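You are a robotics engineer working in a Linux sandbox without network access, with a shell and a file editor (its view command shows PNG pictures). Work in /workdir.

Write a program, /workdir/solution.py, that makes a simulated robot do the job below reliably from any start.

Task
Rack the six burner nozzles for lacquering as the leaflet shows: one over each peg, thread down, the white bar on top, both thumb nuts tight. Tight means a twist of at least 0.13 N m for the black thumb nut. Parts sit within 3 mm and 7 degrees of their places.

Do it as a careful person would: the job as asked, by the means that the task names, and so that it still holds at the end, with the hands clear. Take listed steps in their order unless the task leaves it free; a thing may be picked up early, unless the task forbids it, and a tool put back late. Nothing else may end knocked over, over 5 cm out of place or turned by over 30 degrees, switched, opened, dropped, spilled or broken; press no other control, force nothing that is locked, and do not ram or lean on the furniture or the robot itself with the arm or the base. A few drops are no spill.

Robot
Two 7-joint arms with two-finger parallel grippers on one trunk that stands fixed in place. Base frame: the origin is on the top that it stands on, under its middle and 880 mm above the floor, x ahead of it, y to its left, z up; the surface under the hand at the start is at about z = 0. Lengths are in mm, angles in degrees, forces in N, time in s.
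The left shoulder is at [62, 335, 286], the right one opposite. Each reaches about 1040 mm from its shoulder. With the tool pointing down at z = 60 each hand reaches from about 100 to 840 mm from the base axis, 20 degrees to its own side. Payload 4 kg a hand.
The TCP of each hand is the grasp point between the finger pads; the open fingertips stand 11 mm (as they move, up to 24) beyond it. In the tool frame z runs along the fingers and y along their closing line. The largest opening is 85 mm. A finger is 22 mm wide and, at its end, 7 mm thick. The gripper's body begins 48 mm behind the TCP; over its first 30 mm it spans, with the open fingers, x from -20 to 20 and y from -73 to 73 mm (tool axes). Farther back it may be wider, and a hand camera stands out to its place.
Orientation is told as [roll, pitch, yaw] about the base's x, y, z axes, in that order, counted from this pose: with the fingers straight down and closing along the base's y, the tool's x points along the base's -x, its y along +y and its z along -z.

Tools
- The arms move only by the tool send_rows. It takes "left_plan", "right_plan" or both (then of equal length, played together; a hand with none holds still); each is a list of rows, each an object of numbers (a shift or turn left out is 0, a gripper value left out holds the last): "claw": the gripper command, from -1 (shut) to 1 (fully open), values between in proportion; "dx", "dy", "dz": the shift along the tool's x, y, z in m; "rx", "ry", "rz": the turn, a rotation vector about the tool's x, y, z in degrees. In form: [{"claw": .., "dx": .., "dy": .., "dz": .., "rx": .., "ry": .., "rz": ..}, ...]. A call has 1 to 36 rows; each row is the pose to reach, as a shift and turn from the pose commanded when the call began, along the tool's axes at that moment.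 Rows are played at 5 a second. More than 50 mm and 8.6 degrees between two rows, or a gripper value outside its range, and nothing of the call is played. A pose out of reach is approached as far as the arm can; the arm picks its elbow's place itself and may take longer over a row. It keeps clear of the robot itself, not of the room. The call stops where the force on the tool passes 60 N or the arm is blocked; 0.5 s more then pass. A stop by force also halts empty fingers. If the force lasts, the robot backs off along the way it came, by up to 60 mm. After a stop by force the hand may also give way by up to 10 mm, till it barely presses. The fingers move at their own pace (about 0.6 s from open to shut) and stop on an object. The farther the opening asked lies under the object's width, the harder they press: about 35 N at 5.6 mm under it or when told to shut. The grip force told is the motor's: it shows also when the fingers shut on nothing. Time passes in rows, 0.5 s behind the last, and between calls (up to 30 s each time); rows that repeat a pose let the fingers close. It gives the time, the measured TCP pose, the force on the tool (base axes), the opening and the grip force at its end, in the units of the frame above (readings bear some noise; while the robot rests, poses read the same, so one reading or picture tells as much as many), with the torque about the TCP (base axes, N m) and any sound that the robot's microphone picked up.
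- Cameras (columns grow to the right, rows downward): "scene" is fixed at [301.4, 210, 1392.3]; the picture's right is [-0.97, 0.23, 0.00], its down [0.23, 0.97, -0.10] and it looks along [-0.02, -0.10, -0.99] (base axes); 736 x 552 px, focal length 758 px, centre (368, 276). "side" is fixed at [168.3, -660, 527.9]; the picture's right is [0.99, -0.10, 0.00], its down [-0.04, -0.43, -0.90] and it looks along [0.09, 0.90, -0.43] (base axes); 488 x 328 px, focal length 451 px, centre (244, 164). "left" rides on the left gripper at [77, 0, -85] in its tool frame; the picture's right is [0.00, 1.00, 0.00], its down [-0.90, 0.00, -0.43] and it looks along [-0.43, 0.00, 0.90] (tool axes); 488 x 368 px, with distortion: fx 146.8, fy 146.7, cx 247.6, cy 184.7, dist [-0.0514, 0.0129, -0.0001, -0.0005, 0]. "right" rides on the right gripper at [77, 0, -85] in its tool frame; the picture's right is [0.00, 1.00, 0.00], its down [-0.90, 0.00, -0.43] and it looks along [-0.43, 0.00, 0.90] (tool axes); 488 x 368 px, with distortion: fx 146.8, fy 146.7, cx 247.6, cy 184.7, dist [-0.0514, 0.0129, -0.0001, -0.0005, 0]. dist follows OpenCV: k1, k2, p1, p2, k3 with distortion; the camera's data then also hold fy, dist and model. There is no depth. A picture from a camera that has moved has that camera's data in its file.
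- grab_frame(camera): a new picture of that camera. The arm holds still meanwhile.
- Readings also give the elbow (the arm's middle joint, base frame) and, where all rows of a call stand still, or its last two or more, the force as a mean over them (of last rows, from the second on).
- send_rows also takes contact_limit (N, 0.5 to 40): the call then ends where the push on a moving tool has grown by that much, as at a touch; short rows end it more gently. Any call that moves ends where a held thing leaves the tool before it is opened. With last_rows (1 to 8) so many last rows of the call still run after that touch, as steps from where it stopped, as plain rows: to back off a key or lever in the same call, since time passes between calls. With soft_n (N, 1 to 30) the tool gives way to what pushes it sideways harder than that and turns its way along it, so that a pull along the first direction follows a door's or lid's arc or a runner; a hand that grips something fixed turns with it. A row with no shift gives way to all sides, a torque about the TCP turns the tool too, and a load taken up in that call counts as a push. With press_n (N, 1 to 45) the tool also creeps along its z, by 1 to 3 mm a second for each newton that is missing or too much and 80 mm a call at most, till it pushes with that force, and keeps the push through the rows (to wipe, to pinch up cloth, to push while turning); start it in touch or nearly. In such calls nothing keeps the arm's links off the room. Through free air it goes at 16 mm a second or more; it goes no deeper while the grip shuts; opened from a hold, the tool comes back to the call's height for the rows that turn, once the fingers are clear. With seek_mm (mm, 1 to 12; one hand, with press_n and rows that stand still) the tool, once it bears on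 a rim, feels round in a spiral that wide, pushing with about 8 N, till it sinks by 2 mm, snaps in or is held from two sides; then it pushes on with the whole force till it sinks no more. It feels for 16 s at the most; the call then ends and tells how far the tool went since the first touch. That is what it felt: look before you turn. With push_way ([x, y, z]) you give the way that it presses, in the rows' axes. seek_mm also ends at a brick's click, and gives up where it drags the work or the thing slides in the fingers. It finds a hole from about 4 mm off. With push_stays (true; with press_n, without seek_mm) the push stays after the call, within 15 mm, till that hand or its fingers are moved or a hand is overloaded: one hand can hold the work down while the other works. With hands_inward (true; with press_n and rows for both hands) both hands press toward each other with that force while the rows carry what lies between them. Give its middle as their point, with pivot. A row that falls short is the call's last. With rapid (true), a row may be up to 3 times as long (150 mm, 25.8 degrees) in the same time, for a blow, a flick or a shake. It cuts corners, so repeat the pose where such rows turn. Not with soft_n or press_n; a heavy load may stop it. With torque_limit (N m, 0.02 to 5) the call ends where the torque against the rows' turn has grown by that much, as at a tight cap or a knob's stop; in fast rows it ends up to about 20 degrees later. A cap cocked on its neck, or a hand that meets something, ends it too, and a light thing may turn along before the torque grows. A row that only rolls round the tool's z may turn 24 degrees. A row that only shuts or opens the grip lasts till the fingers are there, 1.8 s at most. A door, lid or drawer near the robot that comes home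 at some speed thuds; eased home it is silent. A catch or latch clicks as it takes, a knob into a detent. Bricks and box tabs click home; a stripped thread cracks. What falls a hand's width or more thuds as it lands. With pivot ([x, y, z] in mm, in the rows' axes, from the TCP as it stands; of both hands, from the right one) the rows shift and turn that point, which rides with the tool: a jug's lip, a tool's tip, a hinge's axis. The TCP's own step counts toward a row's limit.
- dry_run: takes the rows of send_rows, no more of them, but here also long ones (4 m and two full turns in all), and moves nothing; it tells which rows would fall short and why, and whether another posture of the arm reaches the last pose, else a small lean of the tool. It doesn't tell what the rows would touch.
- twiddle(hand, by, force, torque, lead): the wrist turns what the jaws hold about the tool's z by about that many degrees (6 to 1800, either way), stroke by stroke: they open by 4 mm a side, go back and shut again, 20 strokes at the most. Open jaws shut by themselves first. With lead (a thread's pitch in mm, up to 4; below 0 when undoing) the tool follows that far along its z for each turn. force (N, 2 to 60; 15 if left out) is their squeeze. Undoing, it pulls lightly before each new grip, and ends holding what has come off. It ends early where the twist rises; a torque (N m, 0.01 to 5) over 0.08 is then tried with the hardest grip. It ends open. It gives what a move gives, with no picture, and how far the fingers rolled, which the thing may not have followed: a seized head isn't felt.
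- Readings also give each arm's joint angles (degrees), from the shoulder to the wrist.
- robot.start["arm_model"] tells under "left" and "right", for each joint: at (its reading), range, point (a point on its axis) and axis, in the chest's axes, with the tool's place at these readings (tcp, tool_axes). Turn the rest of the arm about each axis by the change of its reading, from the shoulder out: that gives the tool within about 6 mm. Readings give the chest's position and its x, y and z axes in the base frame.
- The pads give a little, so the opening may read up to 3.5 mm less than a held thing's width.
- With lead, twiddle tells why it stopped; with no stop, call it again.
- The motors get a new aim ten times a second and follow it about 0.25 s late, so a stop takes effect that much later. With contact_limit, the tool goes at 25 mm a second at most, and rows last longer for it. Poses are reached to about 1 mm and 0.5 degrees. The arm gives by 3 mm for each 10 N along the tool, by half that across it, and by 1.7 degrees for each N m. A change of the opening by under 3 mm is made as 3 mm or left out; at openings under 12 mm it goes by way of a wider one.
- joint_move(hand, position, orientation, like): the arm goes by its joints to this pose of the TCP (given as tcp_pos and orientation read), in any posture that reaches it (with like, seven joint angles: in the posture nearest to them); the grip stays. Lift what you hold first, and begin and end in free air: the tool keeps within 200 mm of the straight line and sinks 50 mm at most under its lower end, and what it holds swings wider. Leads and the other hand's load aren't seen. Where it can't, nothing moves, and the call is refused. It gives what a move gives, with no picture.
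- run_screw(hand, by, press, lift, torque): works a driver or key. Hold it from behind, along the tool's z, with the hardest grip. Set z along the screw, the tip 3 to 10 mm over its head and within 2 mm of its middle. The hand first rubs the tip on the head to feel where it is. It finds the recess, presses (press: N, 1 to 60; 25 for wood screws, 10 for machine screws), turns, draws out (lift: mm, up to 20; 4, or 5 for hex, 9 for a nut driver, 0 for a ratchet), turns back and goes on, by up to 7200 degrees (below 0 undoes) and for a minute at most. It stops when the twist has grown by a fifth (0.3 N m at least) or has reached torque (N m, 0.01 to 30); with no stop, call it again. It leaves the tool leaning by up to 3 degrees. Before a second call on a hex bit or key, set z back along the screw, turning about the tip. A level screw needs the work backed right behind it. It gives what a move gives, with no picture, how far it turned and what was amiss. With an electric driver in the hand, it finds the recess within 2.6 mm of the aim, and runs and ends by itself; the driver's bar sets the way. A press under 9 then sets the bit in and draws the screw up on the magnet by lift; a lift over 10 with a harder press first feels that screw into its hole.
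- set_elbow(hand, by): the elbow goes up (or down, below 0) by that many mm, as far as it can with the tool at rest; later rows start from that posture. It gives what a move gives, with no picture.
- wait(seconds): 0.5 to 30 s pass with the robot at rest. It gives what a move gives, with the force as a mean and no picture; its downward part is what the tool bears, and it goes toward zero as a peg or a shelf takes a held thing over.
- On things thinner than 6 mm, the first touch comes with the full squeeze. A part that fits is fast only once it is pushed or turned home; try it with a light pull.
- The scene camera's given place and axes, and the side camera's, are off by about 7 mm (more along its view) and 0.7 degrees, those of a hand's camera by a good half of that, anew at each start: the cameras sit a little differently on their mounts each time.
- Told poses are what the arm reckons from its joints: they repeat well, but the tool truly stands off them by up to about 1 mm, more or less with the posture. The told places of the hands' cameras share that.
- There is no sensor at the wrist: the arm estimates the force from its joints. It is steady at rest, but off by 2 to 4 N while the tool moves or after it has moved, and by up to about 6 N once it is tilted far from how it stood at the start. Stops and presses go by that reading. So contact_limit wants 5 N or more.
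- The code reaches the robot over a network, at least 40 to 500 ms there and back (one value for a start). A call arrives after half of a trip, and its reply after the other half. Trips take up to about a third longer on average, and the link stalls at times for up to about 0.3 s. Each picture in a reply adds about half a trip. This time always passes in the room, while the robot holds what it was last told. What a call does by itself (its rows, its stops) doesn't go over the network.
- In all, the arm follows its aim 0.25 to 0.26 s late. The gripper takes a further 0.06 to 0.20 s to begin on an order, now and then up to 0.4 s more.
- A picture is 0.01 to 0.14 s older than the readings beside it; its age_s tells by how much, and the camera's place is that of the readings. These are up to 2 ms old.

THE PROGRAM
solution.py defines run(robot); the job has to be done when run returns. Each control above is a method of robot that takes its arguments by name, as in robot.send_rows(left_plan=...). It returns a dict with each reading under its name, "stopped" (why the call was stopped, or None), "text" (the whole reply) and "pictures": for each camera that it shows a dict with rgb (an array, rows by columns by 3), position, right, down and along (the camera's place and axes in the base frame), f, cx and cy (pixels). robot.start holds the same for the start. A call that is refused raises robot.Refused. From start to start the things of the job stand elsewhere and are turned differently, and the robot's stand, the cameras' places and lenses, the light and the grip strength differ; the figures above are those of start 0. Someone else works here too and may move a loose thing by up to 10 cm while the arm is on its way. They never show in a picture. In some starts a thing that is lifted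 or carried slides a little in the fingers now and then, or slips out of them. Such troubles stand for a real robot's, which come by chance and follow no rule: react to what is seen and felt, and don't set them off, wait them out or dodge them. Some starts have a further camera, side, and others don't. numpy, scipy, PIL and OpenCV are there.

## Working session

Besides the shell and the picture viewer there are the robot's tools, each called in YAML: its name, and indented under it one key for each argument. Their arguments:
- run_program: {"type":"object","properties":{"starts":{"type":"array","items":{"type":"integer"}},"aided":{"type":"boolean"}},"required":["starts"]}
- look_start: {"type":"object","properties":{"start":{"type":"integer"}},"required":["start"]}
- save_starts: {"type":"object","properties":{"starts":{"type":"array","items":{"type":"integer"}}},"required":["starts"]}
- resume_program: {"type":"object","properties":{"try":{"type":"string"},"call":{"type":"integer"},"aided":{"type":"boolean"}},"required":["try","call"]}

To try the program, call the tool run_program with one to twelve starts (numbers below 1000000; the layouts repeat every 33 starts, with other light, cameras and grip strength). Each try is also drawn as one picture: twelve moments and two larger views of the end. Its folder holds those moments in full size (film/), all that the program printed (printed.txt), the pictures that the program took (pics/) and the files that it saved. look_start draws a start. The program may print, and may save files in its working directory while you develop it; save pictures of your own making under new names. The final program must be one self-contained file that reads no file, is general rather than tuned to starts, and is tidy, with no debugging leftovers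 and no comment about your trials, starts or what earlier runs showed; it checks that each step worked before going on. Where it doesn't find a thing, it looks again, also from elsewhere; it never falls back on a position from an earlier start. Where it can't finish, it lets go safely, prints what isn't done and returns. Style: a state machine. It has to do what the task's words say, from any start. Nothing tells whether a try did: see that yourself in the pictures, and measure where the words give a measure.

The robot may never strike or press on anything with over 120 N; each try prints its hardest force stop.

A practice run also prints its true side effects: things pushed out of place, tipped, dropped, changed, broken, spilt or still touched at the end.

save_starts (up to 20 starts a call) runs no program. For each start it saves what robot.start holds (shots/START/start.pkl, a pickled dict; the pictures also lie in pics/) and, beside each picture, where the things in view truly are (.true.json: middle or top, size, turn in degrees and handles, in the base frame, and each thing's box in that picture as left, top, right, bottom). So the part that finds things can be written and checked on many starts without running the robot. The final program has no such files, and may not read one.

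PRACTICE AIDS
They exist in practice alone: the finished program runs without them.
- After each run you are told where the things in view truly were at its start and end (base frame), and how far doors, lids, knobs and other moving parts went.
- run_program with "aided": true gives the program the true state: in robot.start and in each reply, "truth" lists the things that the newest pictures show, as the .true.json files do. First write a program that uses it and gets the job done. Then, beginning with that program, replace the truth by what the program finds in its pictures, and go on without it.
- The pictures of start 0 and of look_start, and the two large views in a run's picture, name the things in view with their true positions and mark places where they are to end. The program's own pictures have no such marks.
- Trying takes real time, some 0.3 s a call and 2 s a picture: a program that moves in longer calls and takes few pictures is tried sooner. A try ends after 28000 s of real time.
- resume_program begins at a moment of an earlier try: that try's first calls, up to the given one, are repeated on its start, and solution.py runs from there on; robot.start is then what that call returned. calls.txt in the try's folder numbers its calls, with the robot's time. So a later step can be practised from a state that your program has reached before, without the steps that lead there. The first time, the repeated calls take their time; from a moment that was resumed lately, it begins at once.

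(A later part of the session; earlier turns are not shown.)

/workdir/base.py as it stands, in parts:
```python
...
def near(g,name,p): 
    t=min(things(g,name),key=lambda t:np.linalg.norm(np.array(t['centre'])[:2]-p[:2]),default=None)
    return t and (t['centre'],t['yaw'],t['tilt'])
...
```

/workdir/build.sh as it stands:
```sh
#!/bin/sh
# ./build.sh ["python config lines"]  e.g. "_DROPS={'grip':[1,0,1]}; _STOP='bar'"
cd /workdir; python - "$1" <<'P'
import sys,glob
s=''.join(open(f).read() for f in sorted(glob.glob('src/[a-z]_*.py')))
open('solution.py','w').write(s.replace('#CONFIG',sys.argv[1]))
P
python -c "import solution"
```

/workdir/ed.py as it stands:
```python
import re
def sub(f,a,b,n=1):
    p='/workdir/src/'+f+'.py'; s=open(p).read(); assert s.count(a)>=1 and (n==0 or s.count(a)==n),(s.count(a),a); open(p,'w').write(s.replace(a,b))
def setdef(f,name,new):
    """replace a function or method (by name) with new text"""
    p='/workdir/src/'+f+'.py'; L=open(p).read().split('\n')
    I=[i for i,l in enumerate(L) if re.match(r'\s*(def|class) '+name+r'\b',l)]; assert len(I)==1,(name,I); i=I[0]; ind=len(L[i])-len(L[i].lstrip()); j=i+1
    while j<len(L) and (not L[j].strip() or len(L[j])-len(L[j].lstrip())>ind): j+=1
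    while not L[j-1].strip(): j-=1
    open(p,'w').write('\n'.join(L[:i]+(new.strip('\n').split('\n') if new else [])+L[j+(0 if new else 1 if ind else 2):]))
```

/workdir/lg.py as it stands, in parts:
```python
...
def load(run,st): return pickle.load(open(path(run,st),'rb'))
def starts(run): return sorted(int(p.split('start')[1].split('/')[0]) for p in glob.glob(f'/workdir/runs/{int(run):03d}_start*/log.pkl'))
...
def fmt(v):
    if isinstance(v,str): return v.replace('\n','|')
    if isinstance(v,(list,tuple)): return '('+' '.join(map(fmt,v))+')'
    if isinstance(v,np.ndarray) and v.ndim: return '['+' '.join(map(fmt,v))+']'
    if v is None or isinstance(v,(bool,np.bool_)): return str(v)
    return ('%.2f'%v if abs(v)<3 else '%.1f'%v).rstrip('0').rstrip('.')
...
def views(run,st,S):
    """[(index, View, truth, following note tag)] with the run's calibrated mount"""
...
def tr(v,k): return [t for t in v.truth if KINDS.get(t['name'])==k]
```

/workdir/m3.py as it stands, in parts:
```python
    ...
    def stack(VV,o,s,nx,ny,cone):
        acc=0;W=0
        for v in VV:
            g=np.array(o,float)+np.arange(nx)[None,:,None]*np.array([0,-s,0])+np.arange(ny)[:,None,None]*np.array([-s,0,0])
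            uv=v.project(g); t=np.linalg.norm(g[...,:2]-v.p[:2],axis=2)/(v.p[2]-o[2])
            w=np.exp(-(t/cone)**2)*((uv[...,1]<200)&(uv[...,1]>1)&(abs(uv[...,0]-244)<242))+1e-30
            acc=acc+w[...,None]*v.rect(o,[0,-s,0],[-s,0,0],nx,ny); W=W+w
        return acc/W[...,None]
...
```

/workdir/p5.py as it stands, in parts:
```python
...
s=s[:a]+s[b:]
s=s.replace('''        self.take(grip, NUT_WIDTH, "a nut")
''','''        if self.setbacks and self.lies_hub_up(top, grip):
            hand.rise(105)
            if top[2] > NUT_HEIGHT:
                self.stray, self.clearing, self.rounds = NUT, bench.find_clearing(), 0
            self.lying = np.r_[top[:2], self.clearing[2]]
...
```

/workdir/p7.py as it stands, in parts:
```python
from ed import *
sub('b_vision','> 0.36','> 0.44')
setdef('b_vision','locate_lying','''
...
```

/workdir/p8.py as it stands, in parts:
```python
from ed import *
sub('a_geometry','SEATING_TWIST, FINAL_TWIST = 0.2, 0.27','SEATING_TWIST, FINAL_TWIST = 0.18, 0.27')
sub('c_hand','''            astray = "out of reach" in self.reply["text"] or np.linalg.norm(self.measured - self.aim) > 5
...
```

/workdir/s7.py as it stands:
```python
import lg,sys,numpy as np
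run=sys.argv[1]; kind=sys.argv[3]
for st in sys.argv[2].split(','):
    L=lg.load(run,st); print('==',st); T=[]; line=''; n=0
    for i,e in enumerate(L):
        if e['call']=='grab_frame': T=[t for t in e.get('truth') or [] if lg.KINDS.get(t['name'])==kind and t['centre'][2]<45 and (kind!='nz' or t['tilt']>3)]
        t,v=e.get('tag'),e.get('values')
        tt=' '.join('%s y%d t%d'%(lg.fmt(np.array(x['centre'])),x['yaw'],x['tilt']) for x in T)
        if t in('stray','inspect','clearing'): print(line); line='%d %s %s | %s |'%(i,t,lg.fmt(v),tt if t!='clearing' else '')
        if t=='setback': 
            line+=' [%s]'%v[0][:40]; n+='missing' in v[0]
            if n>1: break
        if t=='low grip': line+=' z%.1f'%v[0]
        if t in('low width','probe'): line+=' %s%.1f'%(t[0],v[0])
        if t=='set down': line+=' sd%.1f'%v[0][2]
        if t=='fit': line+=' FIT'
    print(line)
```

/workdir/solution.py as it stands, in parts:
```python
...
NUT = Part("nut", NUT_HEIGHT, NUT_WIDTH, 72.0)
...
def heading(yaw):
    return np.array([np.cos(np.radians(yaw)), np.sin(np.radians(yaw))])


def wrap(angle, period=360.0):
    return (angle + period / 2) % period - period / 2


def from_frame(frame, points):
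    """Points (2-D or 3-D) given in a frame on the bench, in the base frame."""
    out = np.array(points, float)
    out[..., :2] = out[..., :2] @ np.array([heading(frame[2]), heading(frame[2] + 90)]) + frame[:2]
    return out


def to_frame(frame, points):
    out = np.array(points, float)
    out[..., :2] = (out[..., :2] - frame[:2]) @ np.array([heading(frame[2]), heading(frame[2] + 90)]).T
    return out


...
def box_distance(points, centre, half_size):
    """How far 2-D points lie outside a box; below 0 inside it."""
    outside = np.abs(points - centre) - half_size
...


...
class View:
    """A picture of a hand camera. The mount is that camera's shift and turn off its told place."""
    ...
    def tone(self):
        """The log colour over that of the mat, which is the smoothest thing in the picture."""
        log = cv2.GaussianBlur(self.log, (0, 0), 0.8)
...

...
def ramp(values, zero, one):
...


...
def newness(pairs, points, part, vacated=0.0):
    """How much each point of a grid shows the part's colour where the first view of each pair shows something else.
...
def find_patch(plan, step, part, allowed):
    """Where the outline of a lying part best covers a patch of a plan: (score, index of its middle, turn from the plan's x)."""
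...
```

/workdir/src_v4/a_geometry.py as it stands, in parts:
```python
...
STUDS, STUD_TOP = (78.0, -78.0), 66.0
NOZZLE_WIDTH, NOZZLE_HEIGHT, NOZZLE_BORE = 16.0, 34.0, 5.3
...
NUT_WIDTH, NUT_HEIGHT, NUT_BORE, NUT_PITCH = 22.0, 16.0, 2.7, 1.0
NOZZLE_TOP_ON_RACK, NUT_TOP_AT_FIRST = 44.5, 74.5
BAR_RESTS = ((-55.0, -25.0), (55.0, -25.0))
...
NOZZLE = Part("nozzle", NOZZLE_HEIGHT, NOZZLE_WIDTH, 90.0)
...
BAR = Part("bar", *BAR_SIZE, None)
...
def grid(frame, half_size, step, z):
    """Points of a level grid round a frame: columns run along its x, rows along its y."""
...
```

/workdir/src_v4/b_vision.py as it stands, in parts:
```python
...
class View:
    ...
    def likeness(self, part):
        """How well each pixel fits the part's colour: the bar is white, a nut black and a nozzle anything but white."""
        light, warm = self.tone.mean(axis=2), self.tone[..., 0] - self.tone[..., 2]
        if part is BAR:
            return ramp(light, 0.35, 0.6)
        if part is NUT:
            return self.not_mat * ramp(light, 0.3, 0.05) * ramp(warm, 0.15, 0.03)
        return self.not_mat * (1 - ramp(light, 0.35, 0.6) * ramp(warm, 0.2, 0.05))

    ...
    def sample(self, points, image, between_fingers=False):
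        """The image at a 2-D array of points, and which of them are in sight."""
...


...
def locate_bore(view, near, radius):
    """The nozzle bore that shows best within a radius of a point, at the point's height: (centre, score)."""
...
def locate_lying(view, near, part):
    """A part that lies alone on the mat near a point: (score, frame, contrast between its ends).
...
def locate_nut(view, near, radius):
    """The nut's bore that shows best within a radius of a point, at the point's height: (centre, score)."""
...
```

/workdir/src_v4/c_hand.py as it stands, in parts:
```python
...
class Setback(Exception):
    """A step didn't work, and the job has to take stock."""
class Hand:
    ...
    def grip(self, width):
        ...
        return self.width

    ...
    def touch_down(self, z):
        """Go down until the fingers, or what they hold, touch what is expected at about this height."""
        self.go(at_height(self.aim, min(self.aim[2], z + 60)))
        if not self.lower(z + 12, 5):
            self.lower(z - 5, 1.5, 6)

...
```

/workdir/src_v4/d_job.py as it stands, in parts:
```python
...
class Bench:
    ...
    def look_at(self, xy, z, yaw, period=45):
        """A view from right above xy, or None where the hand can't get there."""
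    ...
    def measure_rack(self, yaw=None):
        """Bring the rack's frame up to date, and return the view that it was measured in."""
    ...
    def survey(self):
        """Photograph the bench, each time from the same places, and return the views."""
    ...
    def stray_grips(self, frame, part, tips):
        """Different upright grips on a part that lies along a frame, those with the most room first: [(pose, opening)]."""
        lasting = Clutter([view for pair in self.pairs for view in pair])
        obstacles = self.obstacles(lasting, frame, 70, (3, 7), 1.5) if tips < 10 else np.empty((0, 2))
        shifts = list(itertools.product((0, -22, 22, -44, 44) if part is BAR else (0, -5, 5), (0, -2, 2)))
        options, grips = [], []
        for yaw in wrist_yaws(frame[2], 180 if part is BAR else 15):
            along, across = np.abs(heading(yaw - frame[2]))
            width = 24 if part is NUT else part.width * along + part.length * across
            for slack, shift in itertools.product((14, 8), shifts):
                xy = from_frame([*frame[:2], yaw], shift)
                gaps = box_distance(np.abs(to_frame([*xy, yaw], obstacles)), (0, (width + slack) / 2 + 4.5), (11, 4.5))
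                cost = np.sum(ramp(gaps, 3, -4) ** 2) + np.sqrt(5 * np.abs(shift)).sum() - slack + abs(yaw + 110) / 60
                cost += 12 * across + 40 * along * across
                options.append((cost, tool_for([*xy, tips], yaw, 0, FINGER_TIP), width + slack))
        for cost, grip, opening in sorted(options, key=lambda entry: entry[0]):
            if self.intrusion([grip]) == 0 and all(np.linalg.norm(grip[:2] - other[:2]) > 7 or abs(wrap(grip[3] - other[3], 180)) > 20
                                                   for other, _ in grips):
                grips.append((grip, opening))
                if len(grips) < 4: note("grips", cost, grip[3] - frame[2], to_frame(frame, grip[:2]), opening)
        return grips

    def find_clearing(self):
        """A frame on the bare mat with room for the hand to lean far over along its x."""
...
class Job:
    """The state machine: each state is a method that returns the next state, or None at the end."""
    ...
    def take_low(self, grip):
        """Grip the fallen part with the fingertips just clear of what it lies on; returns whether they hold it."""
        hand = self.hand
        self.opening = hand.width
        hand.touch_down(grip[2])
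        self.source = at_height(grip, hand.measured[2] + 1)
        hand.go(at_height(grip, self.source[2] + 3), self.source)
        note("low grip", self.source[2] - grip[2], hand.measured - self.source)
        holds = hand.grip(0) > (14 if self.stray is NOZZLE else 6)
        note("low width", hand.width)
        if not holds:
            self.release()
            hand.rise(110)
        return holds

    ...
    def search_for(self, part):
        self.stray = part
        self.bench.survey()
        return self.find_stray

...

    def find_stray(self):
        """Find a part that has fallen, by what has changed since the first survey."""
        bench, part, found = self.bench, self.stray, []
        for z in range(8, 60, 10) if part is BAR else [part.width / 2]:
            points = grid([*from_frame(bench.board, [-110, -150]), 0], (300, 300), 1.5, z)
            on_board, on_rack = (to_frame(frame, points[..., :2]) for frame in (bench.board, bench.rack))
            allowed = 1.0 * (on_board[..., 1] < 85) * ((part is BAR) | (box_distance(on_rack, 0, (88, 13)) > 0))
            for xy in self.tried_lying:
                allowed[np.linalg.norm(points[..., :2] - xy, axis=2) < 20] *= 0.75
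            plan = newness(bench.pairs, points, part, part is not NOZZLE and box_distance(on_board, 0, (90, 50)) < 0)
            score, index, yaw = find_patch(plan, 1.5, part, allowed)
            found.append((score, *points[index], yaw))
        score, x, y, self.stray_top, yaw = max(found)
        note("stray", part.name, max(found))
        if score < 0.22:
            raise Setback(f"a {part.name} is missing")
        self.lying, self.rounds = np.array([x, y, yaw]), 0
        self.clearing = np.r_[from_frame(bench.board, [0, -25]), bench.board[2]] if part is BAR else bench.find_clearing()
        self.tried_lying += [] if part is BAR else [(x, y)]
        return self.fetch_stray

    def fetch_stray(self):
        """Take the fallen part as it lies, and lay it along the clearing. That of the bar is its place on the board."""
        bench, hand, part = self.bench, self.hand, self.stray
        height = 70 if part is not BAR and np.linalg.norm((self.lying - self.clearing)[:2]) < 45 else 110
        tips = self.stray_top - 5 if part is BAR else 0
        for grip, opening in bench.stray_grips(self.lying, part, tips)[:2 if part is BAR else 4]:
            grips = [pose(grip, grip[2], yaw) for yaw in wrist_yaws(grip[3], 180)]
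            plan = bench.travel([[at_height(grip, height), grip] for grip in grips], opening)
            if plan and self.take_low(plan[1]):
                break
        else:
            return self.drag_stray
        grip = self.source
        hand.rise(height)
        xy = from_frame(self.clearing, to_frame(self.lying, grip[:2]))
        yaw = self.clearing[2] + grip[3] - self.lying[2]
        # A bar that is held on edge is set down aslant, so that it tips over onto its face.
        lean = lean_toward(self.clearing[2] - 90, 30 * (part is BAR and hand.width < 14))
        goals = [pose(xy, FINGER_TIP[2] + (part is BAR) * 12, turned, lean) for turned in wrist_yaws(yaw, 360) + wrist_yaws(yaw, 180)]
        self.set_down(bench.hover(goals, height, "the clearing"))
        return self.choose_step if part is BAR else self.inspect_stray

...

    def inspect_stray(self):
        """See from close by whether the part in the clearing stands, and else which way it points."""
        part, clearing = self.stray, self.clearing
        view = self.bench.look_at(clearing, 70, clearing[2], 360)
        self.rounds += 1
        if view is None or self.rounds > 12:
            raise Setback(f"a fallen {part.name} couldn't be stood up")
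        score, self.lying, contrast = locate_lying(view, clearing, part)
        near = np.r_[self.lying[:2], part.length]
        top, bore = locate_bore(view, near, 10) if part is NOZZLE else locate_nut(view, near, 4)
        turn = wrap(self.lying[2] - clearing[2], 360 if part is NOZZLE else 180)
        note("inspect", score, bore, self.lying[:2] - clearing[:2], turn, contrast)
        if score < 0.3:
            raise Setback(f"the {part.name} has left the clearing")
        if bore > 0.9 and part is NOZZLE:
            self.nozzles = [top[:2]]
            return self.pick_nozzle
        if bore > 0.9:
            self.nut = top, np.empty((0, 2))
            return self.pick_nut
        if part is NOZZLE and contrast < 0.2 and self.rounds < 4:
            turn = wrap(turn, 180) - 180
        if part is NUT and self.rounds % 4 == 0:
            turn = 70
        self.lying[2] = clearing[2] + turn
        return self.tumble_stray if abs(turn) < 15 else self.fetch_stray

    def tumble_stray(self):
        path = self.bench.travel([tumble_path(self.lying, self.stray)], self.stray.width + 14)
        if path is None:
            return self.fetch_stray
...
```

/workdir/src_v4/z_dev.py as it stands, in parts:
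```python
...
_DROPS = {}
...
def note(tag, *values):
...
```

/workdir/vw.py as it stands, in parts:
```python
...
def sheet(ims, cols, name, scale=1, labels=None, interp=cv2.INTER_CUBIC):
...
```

```bash
cd /workdir && cat > s8.py <<'E'
import lg, solution as S, numpy as np, cv2, vw
def items():
    for run,st in ((26,20),(28,25),(28,30)):
        L=lg.load(run,st)
        for v in lg.views(run,st,S):
            if v.tag in('inspect','ends'):
                cl=[e['values'][0] for e in L[:v.i] if e.get('tag')=='clearing'][-1]
                t=[t for t in lg.tr(v,'nut') if np.linalg.norm(t['centre'][:2]-cl[:2])<50]
                yield st,v,cl,(t[0] if t else dict(tilt=180))
if __name__=='__main__':
  ims=[];lab=[]
  for st,v,cl,t in items():
    sc,f,_=S.locate_lying(v,cl,S.NUT)
    im,_=v.sample(S.grid([*f[:2],cl[2]],(22,22),0.32,11),v.rgb.astype(np.float32)); ims.append(255*(im/255)**0.6); lab.append('%d %d t%d'%(st,v.i,t['tilt']))
  vw.sheet(ims,9,'a',1,lab)
E
python s8.py
```

```text
(no output)
```

View /workdir/v/a.png

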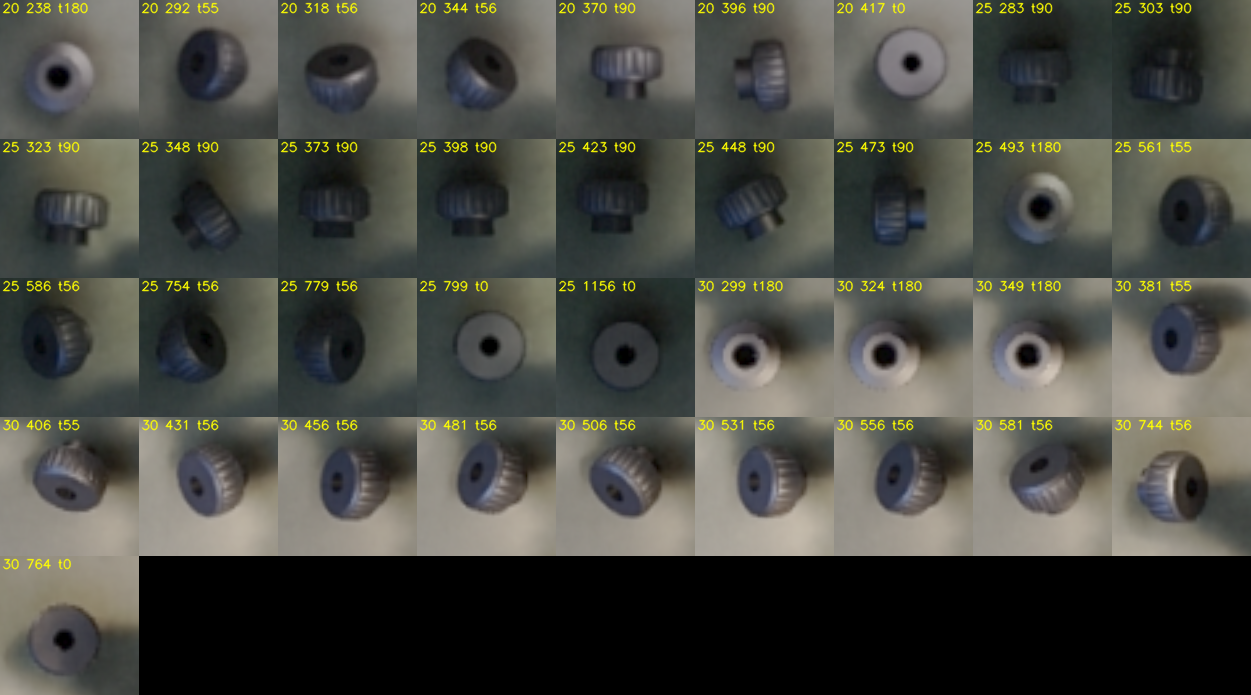

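```bash
cd /workdir && cat > s9.py <<'E'
import lg, solution as S, numpy as np, cv2, vw, itertools, s8, time
from solution import *
NUTS=((6,-8,-2),(11,-2,8),(2.7,8,8)); NZ=((6.5,-17,-13.5),(8,-13.5,12),(8,12,17))
def edges(image,floor):
    dy,dx=np.gradient(cv2.GaussianBlur(image,(0,0),1.3)); g=dx+1j*dy
    e=g*g/(np.abs(g)**2+floor**2); return e.real.astype(np.float32),e.imag.astype(np.float32)
def sketch(sections,tilt,yaw,step=.5):
    im=np.zeros((97,97),np.float32); c,s=heading(tilt); ring=heading(np.arange(0,360,10)).T*[c,1]
    for k,(r,a,b) in enumerate(sections if tilt<=90 else (sections[1],sections[0],sections[2])):
        p=from_frame([0,0,yaw],np.r_[r*ring+[a*s,0],r*ring+[b*s,0]])/step+48
        cv2.fillConvexPoly(im,cv2.convexHull(np.int32(16*p)),k%2+1+.5*(k//2),shift=4)
    return im
def fit(v,near,sections,tilts,z):
    pts=grid([*near[:2],0],(65,65),.5,z); E=edges(v.sample(pts,v.lightness)[0],0.02); res=[]
    ok=np.linalg.norm(pts[...,:2]-near[:2],axis=2)<45
    for tilt in tilts:
      for yaw in range(0,360,6) if tilt%180 else [0]:
        T=edges(sketch(sections,tilt,yaw),0.15)
        sc=sum(cv2.filter2D(e,-1,t) for e,t in zip(E,T))/np.linalg.norm(T)*ok
        i=np.unravel_index(sc.argmax(),sc.shape); res.append((sc[i],tilt,yaw,*pts[i][:2]))
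    b=max(res); o=max(r for r in res if r[1]!=b[1] or abs(wrap(r[2]-b[2]))>45)
    return b,o
if __name__=='__main__':
  ims=[];lab=[]
  for st,v,cl,t in s8.items():
    t0=time.time(); b,o=fit(v,cl,NUTS,(0,55,90,180),12)
    im,_=v.sample(S.grid([*b[3:],b[2]],(22,18),0.32,12),v.rgb.astype(np.float32)); ims.append(255*(im/255)**0.6); lab.append('%d>%d %.1f %.1f'%(t['tilt'],b[1],b[0],o[0]))
  print(time.time()-t0)
  for st,idx in ((0,(453,483,589,670)),(3,(663,)),(7,(418,458,871,1027,1052,1074)),(11,(362,392,530,552))):
    V=lg.views(22,st,S); L=lg.load(22,st)
    for i in idx:
        v=[v for v in V if v.i==i-1][0]
        cl=[e['values'][0] for e in L[:i] if e.get('tag')=='clearing'][-1]
        b,o=fit(v,cl,NZ,(90,),9)
        im,_=v.sample(S.grid([*b[3:],b[2]],(22,18),0.32,9),v.rgb.astype(np.float32)); ims.append(255*(im/255)**0.7); lab.append('%.1f %.1f'%(b[0],o[0]))
  vw.sheet(ims,9,'a',1,lab)
E
python s9.py
```

```text
0.7670180797576904
```

View /workdir/v/a.png

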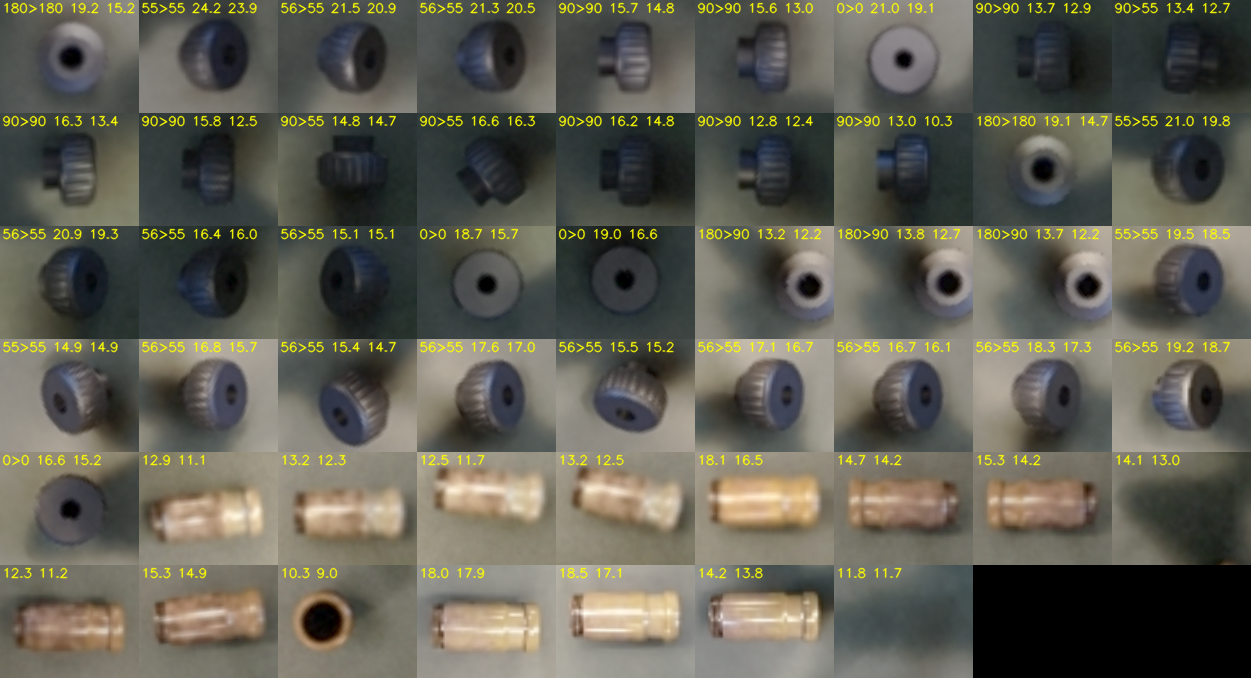

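```bash
cd /workdir && cat > s9.py <<'E'
import lg, solution as S, numpy as np, cv2, vw, itertools, s8, time
from solution import *
def edges(image,floor):
    dy,dx=np.gradient(cv2.GaussianBlur(image,(0,0),1.0)-cv2.GaussianBlur(image,(0,0),5))
    return np.array([dx*dx-dy*dy,2*dx*dy])/(dx*dx+dy*dy+floor**2)
def sketch(tilt,yaw):
    im=np.zeros((65,65),np.float32); c,s=heading(tilt)
    def ring(r,h): return np.int32(16*(32+2*from_frame([0,0,yaw],r*heading(np.arange(0,360,15)).T*[c,1]+[h*s,0])))
    hub,head=(ring(6,-8),ring(6,-2)),(ring(11,-2),ring(11,8))
    cv2.fillConvexPoly(im,cv2.convexHull(np.vstack(hub)),1,shift=4)
    cv2.fillConvexPoly(im,cv2.convexHull(np.vstack(head)),2,shift=4)
    cv2.polylines(im,np.stack(head,axis=1)[6:19],False,1.6,shift=4)
    cv2.fillConvexPoly(im,head[1] if tilt<=90 else hub[0],1,shift=4)
    cv2.fillConvexPoly(im,ring(2.7,8),-1,shift=4)
    return im
def fit(v,near,z=12):
    pts=grid([*near[:2],0],(60,60),.5,z); E=edges(v.sample(pts,v.lightness)[0],0.02); res=[]
    ok=np.linalg.norm(pts[...,:2]-near[:2],axis=2)<45
    for tilt in (0,55,90,180):
      for yaw in range(0,360,6) if tilt%180 else [0]:
        T=edges(sketch(tilt,yaw),0.15)
        sc=sum(cv2.filter2D(e,-1,t) for e,t in zip(E,T))/np.linalg.norm(T)*ok
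        i=np.unravel_index(sc.argmax(),sc.shape); res.append((sc[i],tilt,yaw,*pts[i][:2]))
    b=max(res); o=max(r for r in res if r[1]!=b[1] or abs(wrap(r[2]-b[2]))>45)
    return b,o
if __name__=='__main__':
  ims=[];lab=[];bg=[]
  for st,v,cl,t in s8.items():
    b,o=fit(v,cl)
    if len(ims)%5==0: bg.append(fit(v,from_frame(cl,[0,-85]))[0][0])
    im,_=v.sample(S.grid([*b[3:],b[2]],(22,18),0.32,12),v.rgb.astype(np.float32)); ims.append(255*(im/255)**0.6); lab.append('%d>%d %.1f %.1f'%(t['tilt'],b[1],b[0],o[0]))
  vw.sheet(ims,9,'a',1,lab); print(np.array(bg))
E
python s9.py
```

```text
[8.84 8.83 2.44 1.89 1.96 6.49 6.47 0.89]
```

View /workdir/v/a.png

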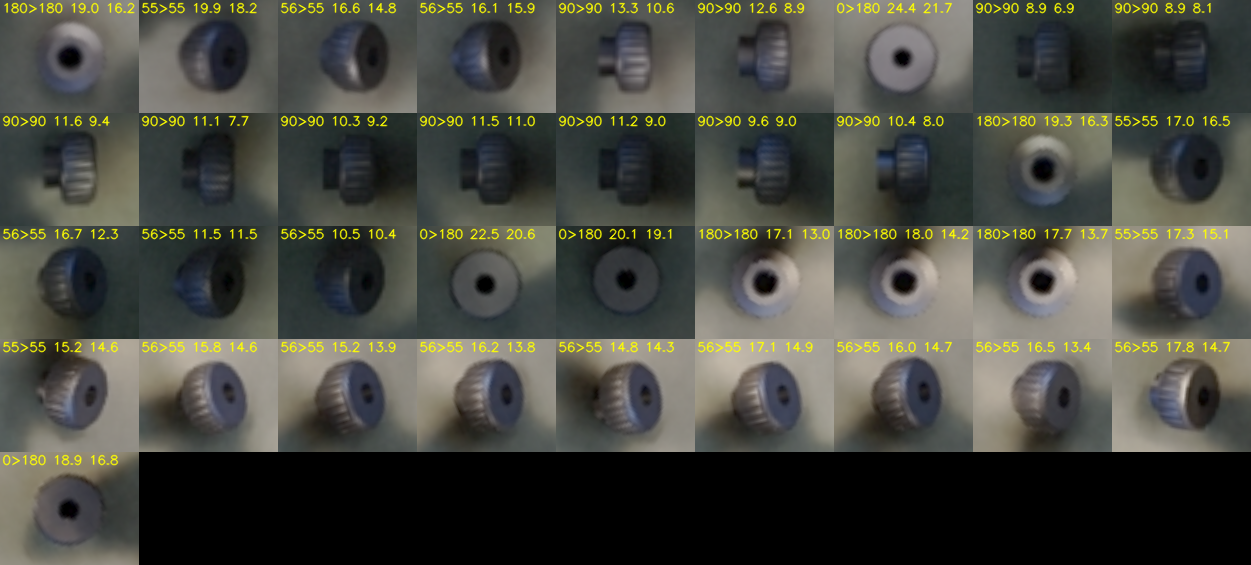

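```bash
cd /workdir && cat r8.py | head -20; cat > s10.py <<'E'
import lg, solution as S, numpy as np, cv2, vw
from solution import *
def cases(runs,kind):
    for run,st in runs:
        L=lg.load(run,st); V=lg.views(run,st,S); done=[]
        m=[i for i,e in enumerate(L) if e.get('tag')=='nozzles'][0]
        first=[v for v in V if v.i<m and v.tool[2]<200]
        for i,e in enumerate(L):
            if e.get('tag')=='pairs':
                new=[v for v in V if v.i<i][-e['values'][0]:]
                P=[(min(first,key=lambda f:np.linalg.norm(f.position-v.position)),v) for v in new]
                T={tuple(t['centre']):t for v in new for t in lg.tr(v,kind) if t['centre'][2]<45 and (kind!='nz' or t['tilt']>20)}
                key=sorted(tuple(np.round(np.array(c)/8)) for c in T)
                if key in done or not T: continue
                done.append(key)
                rack=[x['values'][0] for x in L[:i] if x.get('tag')=='rack'][-1]; board=[x['values'][0] for x in L[:i+3] if x.get('tag')=='board'][-1]
                yield run,st,P,list(T.values()),rack,board
def lk(a,b,c,d):
    def f(self,part):
        light, warm = self.tone.mean(axis=2), self.tone[..., 0] - self.tone[..., 2]
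        return self.not_mat*ramp(light,a,b)*ramp(warm,c,d)
    return f
if __name__=='__main__':
  ims=[]
  for run,st,P,T,rack,board in cases([(24,s) for s in (1,2,4,5,6)]+[(28,s) for s in (20,25,30)],'nut'):
    pts=grid([*from_frame(board,[-110,-150]),0],(300,300),1.5,11); ob,orr=(to_frame(f,pts[...,:2]) for f in (board,rack))
    allowed=1.0*(ob[...,1]<85)*(box_distance(orr,0,(88,13))>0); o=[]
    for par in ((.3,.05,.15,.03),(.7,.45,.15,.03),(.7,.45,.25,.1)):
        View.likeness=lk(*par)
        plan=newness(P,pts,NUT,box_distance(ob,0,(90,50))<0)
        near=[np.linalg.norm(pts[...,:2]-t['centre'][:2],axis=2) for t in T]
        ts=[find_patch(plan,1.5,NUT,allowed*(n<7))[0] for n in near]; f=find_patch(plan,1.5,NUT,allowed*(np.min(near,axis=0)>20))
        o.append('%s F%.2f%s'%(lg.fmt(ts),f[0],ob[f[1]].astype(int)))
    print(run,st,[int(t['tilt']) for t in T],*o)
E
python s10.py
```

```text
import lg, solution as S, numpy as np, cv2, vw
def pairs(V,j):
    k=[i for i,v in enumerate(V) if v.tag=='agreement'][0]; R=V[k-8:k+3]; N=V[j+1-V[j].note[0]:j+1]
    return [(min(R,key=lambda r:np.linalg.norm(r.tool[:3]-n.tool[:3])),n) for n in N]
if __name__=='__main__':
  ims=[]
  for st in lg.starts(24):
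    V=lg.views(24,st,S); L=lg.load(24,st); j=[i for i,v in enumerate(V) if v.tag=='pairs'][0]; PP=pairs(V,j)
    board=[e['values'][0] for e in L if e.get('tag')=='board'][0]
    P=S.grid([*S.from_frame(board,[-110,-150]),0],(300,300),1.5,11)
    vac=S.box_distance(S.to_frame(board,P[...,:2]),0,(90,50))<0
    T=[v.note[0] for v in V if v.tag=='close']
    for S.CH in (0.16,0.3):
        n=S.newness(PP,P,S.NUT,vac); ok=np.ones(n.shape); out=[]
        for k in range(3):
            s,i,y=S.find_patch(n,1.5,(18,20),ok); ok[np.linalg.norm(P-P[i],axis=2)<20]=0
            t=min([t for t in T if 'nut' in t['name']],key=lambda t:np.linalg.norm(P[i]-t['centre'])); d=np.linalg.norm((P[i]-t['centre'])[:2])
            out.append('%.2f:%s'%(s,'%.1f(t%d)'%(d,t['tilt']) if d<20 else 'X'+lg.fmt(S.to_frame(board,P[i][:2]).round())))
        print(st,S.CH,*out)
    ims.append(255*n)
24 1 [55, 55] (0.52 0.34) F0.31[-40 -20] (0.52 0.34) F0.32[-39 -22] (0.55 0.43) F0.32[-78 -40]
24 2 [90, 90] (0.28 0.31) F0.22[-40 -37] (0.28 0.31) F0.31[-14 -48] (0.37 0.39) F0.33[-41 -41]
24 4 [90, 0] (0.46 0.63) F0.19[-56 -40] (0.51 0.62) F0.27[-54 -42] (0.53 0.64) F0.31[-49 -95]
24 5 [169, 0] (0.45 0.45) F0.19[-52 -41] (0.44 0.45) F0.22[-54 -41] (0.47 0.5) F0.26[ 58 -41]
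24 6 [90, 90] (0.26 0.6) F0.16[-53  -9] (0.33 0.6) F0.22[ 28 -42] (0.39 0.64) F0.25[ -98 -180]
28 20 [90] (0.33) F0.20[-54 -39] (0.4) F0.20[-54 -39] (0.48) F0.24[-54 -39]
28 25 [0, 90] (0.28 0.49) F0.27[-63  84] (0.35 0.52) F0.32[-395 -163] (0.36 0.52) F0.36[-395 -164]
28 25 [0, 55] (0.23 0.37) F0.26[-109   84] (0.26 0.37) F0.26[-110   84] (0.27 0.38) F0.26[-110   84]
28 25 [0] (0.22) F0.27[-30  64] (0.27) F0.27[-30  64] (0.32) F0.29[-30  64]
28 30 [180] (0.35) F0.25[-393 -203] (0.36) F0.23[-169   -4] (0.44) F0.24[-169  -25]
28 30 [56] (0.54) F0.19[ 7 76] (0.54) F0.23[-168   -4] (0.55) F0.24[-168   -4]
```

```bash
cd /workdir && cat > p9.py <<'E'
from ed import *
sub('b_vision','ramp(light, 0.3, 0.05) * ramp(warm, 0.15, 0.03)','ramp(light, 0.7, 0.45) * ramp(warm, 0.25, 0.1)')
setdef('b_vision','locate_lying','''
def locate_fallen_nozzle(view, near, radius):
    """A nozzle alone on the mat within a radius of a point: (score, frame, contrast between its ends).

    The frame's x points away from the darker end, which is the thread.
    """
    points = grid([*near[:2], 0], (radius + 20, radius + 20), 1.0, NOZZLE_WIDTH / 2)
    plan, seen = view.sample(points, view.not_mat)
    plan = cv2.morphologyEx(plan * seen, cv2.MORPH_CLOSE, cv2.getStructuringElement(cv2.MORPH_ELLIPSE, (15, 15)))
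    score, index, yaw = find_patch(plan, 1.0, NOZZLE, np.linalg.norm(points[..., :2] - near[:2], axis=2) < radius)
    frame = np.r_[points[index][:2], yaw]
    plan = view.sample(grid(frame, (16, 5), 1.0, 12), view.lightness)[0]
    contrast = plan[:, -3:].mean() - plan[:, :3].mean()
    return score, frame + [0, 0, 180 * (contrast < 0)], abs(contrast)


def edge_directions(image, faint):
    """The sharp edges of an image, as the cosine and sine of twice their direction; slopes below faint fade out."""
    dy, dx = np.gradient(cv2.GaussianBlur(image, (0, 0), 1) - cv2.GaussianBlur(image, (0, 0), 5))
    return np.array([dx * dx - dy * dy, 2 * dx * dy]) / (dx * dx + dy * dy + faint ** 2)


def sketch_nut(tilt, yaw):
    """A nut seen from above, at two pixels a mm, whose top is tilted toward this yaw."""
    def ring(radius, height):
        points = radius * heading(np.arange(0, 360, 15)).T * [heading(tilt)[0], 1] + [height * heading(tilt)[1], 0]
        return np.int32(16 * (32 + 2 * from_frame([0, 0, yaw], points)))

    image, top = np.zeros((65, 65), np.float32), NUT_HEIGHT / 2
    hub = [ring(NUT_HUB_WIDTH / 2, height) for height in (-top, NUT_HUB_HEIGHT - top)]
    head = [ring(NUT_WIDTH / 2, height) for height in (NUT_HUB_HEIGHT - top, top)]
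    cv2.fillConvexPoly(image, cv2.convexHull(np.vstack(hub)), 1, shift=4)
    cv2.fillConvexPoly(image, cv2.convexHull(np.vstack(head)), 2, shift=4)
    cv2.polylines(image, np.stack(head, axis=1)[6:19], False, 1.6, shift=4)
    cv2.fillConvexPoly(image, head[1] if tilt <= 90 else hub[0], 1, shift=4)
    return cv2.fillConvexPoly(image, ring(NUT_BORE, top), -1, shift=4)


def locate_fallen_nut(view, near, radius):
    """A nut in any position of rest within a radius of a point: (score, frame with its x toward the top, tilt)."""
    points = grid([*near[:2], 0], (radius + 16, radius + 16), 0.5, 12)
    edges = edge_directions(view.sample(points, view.lightness)[0], 0.02)
    allowed, found = np.linalg.norm(points[..., :2] - near[:2], axis=2) < radius, []
    for tilt, yaw in [(0, 0), (180, 0), *itertools.product((55, 90), range(0, 360, 6))]:
        model = edge_directions(sketch_nut(tilt, yaw), 0.15)
        score = sum(cv2.filter2D(edges[i], -1, model[i]) for i in (0, 1)) / np.linalg.norm(model) * allowed
        found.append((score.max(), *points[np.unravel_index(score.argmax(), score.shape)][:2], yaw, tilt))
    score, x, y, yaw, tilt = max(found)
    return score, np.array([x, y, yaw]), tilt
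''')
sub('a_geometry','''NOZZLE_TOP_ON_RACK, NUT''','''NUT_HUB_WIDTH, NUT_HUB_HEIGHT = 12.0, 6.0
NOZZLE_TOP_ON_RACK, NUT''')
setdef('d_job','inspect_stray','''
    def inspect_stray(self):
        """See from close by whether the part in the clearing stands, and else which way it points."""
        part, clearing = self.stray, self.clearing
        view = self.bench.look_at(clearing, 70, clearing[2], 360)
        self.rounds += 1
        if view is None or self.rounds > 10:
            raise Setback(f"a fallen {part.name} couldn't be stood up")
        if part is NOZZLE:
            score, self.lying, contrast = locate_fallen_nozzle(view, clearing, 45)
            top, bore = locate_bore(view, np.r_[self.lying[:2], NOZZLE_HEIGHT], 10)
            present, stands, unsure = score > 0.3, bore > 0.9, contrast < 0.2 and self.rounds < 4
            note("inspect", score, bore, self.lying - clearing, contrast)
        else:
            score, self.lying, tilt = locate_fallen_nut(view, clearing, 45)
            top = locate_nut(view, np.r_[self.lying[:2], NUT_HEIGHT], 3)[0]
            present, stands, unsure = score > 6, tilt in (0, 180), False
            note("inspect", score, tilt, self.lying - clearing)
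        if not present:
            raise Setback(f"the {part.name} has left the clearing")
        if stands and part is NOZZLE:
            self.nozzles = [top[:2]]
            return self.pick_nozzle
        if stands:
            self.nut = top, np.empty((0, 2))
            return self.pick_nut
        turn = wrap(self.lying[2] - clearing[2], 180) - 180 if unsure else wrap(self.lying[2] - clearing[2])
        self.lying[2] = clearing[2] + turn
        return self.tumble_stray if abs(turn) < 20 else self.fetch_stray
''')
setdef('d_job','find_stray','''
    def find_stray(self):
        """Find a part that has fallen, by what has changed since the first survey."""
        bench, part, found = self.bench, self.stray, []
        for z in range(8, 60, 10) if part is BAR else [part.width / 2]:
            points = grid([*from_frame(bench.board, [-110, -150]), 0], (300, 300), 1.5, z)
            on_board, on_rack = (to_frame(frame, points[..., :2]) for frame in (bench.board, bench.rack))
            allowed = 1.0 * (on_board[..., 1] < 80) * ((part is BAR) | (box_distance(on_rack, 0, (88, 12)) > 0))
            for xy in self.tried_lying:
                allowed[np.linalg.norm(points[..., :2] - xy, axis=2) < 20] *= 0.8
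            plan = newness(bench.pairs, points, part, part is not NOZZLE and box_distance(on_board, 0, (86, 44)) < 0)
            score, index, yaw = find_patch(plan, 1.5, part, allowed)
            found.append((score, *points[index], yaw))
        score, x, y, self.stray_top, yaw = max(found)
        note("stray", part.name, max(found))
        if score < 0.22:
            self.tried_lying = []
            raise Setback(f"a {part.name} is missing")
        self.lying, self.rounds = np.array([x, y, yaw]), 0
        if part is BAR:
            self.clearing = np.r_[from_frame(bench.board, [0, -25]), bench.board[2]]
            return self.fetch_stray
        self.tried_lying.append((x, y))
        view = bench.look_at(self.lying, 110, -90) if part is NUT else None
        if view:
            score, self.lying, _ = locate_fallen_nut(view, self.lying, 10)
            note("stray close", score, self.lying, _)
            if score < 6.5:
                return self.find_stray
        self.clearing = bench.find_clearing()
        return self.fetch_stray
''')
sub('d_job','''        shifts = list(itertools.product((0, -22, 22, -44, 44) if part is BAR else (0, -5, 5), (0, -2, 2)))
''','''        row = grid(self.rack, (88, 11), 2.0, 0).reshape(-1, 3)[:, :2]
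        shifts = list(itertools.product((0, -22, 22, -44, 44) if part is BAR else (0, -5, 5, -10, 10), (0, -2, 2)))
''')
sub('d_job','''                gaps = box_distance(np.abs(to_frame([*xy, yaw], obstacles)), (0, (width + slack) / 2 + 4.5), (11, 4.5))
                cost = np.sum(ramp(gaps, 3, -4) ** 2) + np.sqrt(5 * np.abs(shift)).sum() - slack + abs(yaw + 110) / 60
                cost += 12 * across + 40 * along * across
''','''                gaps, row_gaps = (box_distance(np.abs(to_frame([*xy, yaw], points)), (0, (width + slack) / 2 + 4.5), (11, 4.5))
                                  for points in (obstacles, row))
                cost = np.sum(ramp(gaps, 3, -4) ** 2) + 150 * (tips < 40) * ramp(row_gaps.min(), 3, 0)
                cost += np.sqrt(5 * np.abs(shift)).sum() - slack + abs(yaw + 110) / 60 + 12 * across + 40 * along * across
''')
sub('d_job','''        holds = hand.grip(0) > (14 if self.stray is NOZZLE else 6)
''','''        holds = hand.grip(0) > (6 if self.stray is BAR else 14)
''')
E
python p9.py; python - <<'E'
import lg,numpy as np
L=lg.load(28,20)
for i,e in enumerate(L):
    if e.get('tag')=='setback' and 'pose' in e['values'][0]:
        for k in range(i-3,i):
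            q=L[k]
            if q['call']=='send_rows': print(k,len(q['kw']['right_plan']),[round(r['rz']) for r in q['kw']['right_plan']][-1],q['right_tcp_pos'],q['right_orientation'],q['right_joint angles'],q['text'][-330:-150].replace('\n','|'))
            elif q['call']=='dry_run': print(k,'dry',len(q['kw']['right_plan']),q['text'][:100])
print([ (r,st,round(max(abs(q['rz']) for q in e['kw']['right_plan'])),e['stopped'],'out of reach' in e['text']) for r in (27,28) for st in lg.starts(r) for e in lg.load(r,st) if e['call']=='send_rows' and 'right_plan' in e['kw'] and max(abs(q.get('rz',0)) for q in e['kw']['right_plan'])>180])
print([ (st,lg.fmt(e['values'][0])) for st in lg.starts(28) for e in lg.load(28,st) if e.get('tag')=='settle'][:12])
E
```

```text
329 dry 2 every row is in reach
330 4 -30 [263.8, 71.2, 110.3] [0.1, -0.2, -51.9] [54.5, 33.4, -12.6, 101.8, 10.0, 45.9, 56.0] 09, 0.28, 0.04]|right_gripper_width: 38.1|right_grasp_force: 0.2|right_joint angles: [54.5, 33.4, -12.6, 101.8, 10.0, 45.9, 56.0]|right_elbow: [197.9, -146.0, 638.1]|right joints a
331 1 0 [264.5, 72.4, 96.3] [-0.5, -0.4, -52.0] [54.6, 35.3, -12.5, 101.6, 10.4, 44.9, 55.7] 7, 0.11]|right_gripper_width: 40.0|right_grasp_force: 5.6|right_joint angles: [54.6, 35.3, -12.5, 101.6, 10.4, 44.9, 55.7]|right_elbow: [204.9, -136.0, 630.1]|right joints allow a 
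496 dry 3 every row is in reach
497 8 -60 [264.4, 73.2, 109.9] [0.1, -0.2, -55.6] [54.5, 33.6, -12.6, 101.4, 9.9, 46.1, 52.4] .12, 0.09, 0.04]|right_gripper_width: 38.1|right_grasp_force: 0.1|right_joint angles: [54.5, 33.6, -12.6, 101.4, 9.9, 46.1, 52.4]|right_elbow: [199.0, -144.1, 636.9]|right joints a
498 1 0 [265.2, 73.5, 96.4] [-0.4, -0.3, -55.8] [55.3, 35.2, -11.3, 101.4, 9.3, 44.8, 52.8] 37, 0.12]|right_gripper_width: 39.5|right_grasp_force: 5.0|right_joint angles: [55.3, 35.2, -11.3, 101.4, 9.3, 44.8, 52.8]|right_elbow: [202.1, -133.9, 630.1]|right joints allow a 
[(28, 25, 180, None, False), (28, 25, 180, None, False), (28, 25, 180, None, False), (28, 25, 186, None, False), (28, 30, 180, None, False), (28, 30, 180, None, False), (28, 30, 180, None, False)]
[(17, '[0.06 -0.12 -0.11 0.02 -0.01 0.1]'), (17, '[-0.17 0.06 -0.64 0.1 -0.21 0.03]'), (17, '[0.1 0.42 0.36 0.1 -0.06 -0.21]'), (17, '[0.6 -2.39 0.5 -0.2 0.09 0.05]'), (20, '[-2.78 1.63 3.8 0.21 0.16 0.57]')]
```

```bash
cd /workdir && python - <<'E'
from ed import *
sub('c_hand','min(self.aim[2], z + 60)','min(self.aim[2], z + 82)')
E
head -12 tab2.py; cat > mkcfg.py <<'E'
# python mkcfg.py "nz:7,8 bn:15,19" -> config choosing a scenario by the rack's place
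import sys,glob,json,subprocess
def rack(i):
    for f in glob.glob(f'/workdir/shots/{i%33}/pics/*.true.json'):
        d=json.load(open(f)); d=d if isinstance(d,list) else next(v for v in d.values() if isinstance(v,list))
        for t in d:
            if t['name'].startswith('steel lacq'): return t['centre'][:2]
T=[(rack(int(s)),g.split(':')[0]) for g in sys.argv[1].split() for s in g.split(':')[1].split(',')]
cfg=f'''
_T={T}
_fn=Job.find_nozzles
def _f(self):
    global _STOP
    nxt=_fn(self)
    if hasattr(self,'_k'): return nxt
    k=self._k=min(_T,key=lambda t:np.linalg.norm(self.bench.rack[:2]-t[0]))[1]
    if k=='nz': _DROPS['grip']=[0,1,0,1,0,1]; _STOP='bar'
    if k=='all': _DROPS['grip']=_random.sample([0,0,0,0,0,1],6); _DROPS['bar grip']=[1]; _DROPS['nut grip']=_random.sample([0,1],2); self.turned=dict.fromkeys(STUDS,2100.); _STOP='straddle'
    if k in('bn','n','b'):
        self.free_pegs=[]; Job.check_rack=lambda s:(s.bench.measure_rack(),s.choose_step)[1]
        _DROPS['bar grip']={{'bn':[1],'b':[1,1],'n':[]}}[k]; _DROPS['nut grip']=[1,1]; self.turned=dict.fromkeys(STUDS,2100.); _STOP='nuts' if k=='b' else 'straddle'
    return nxt
_f.__name__='find_nozzles'
Job.find_nozzles=_f
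'''
print(T); subprocess.run(['/workdir/build.sh',cfg])
E
python mkcfg.py "nz:7,8,10,11,29,31,32 bn:15,19,13,20,21"
```

```text
import json,pickle,numpy as np
from cam import place
np.set_printoptions(suppress=True,linewidth=200,precision=0)
def truth(i):
    th={}
    for c in ('scene','right','left','side'):
        for t in json.load(open(f'/workdir/shots/{i%33}/pics/000_{c}.true.json'))['things']: th[(t['name'],tuple(t['centre']))]=t
    return lambda n:[t for k,t in sorted(th.items()) if k[0]==n]
def rel(t,p):
    a=np.radians(t['yaw']); d=np.array(p[:2])-t['centre'][:2]; return np.array([d@[np.cos(a),np.sin(a)],d@[-np.sin(a),np.cos(a)]])
if __name__=='__main__':
  NZ=[];NR=[]
[([230.0, 122.0], 'nz'), ([214.0, 203.0], 'nz'), ([266.0, 86.0], 'nz'), ([227.0, 139.0], 'nz'), ([252.0, 114.0], 'nz'), ([239.0, 120.0], 'nz'), ([223.0, 163.0], 'nz'), ([200.0, 189.0], 'bn'), ([244.0, 62.0], 'bn'), ([263.0, 128.0], 'bn'), ([248.0, 123.0], 'bn'), ([239.0, 139.0], 'bn')]
```

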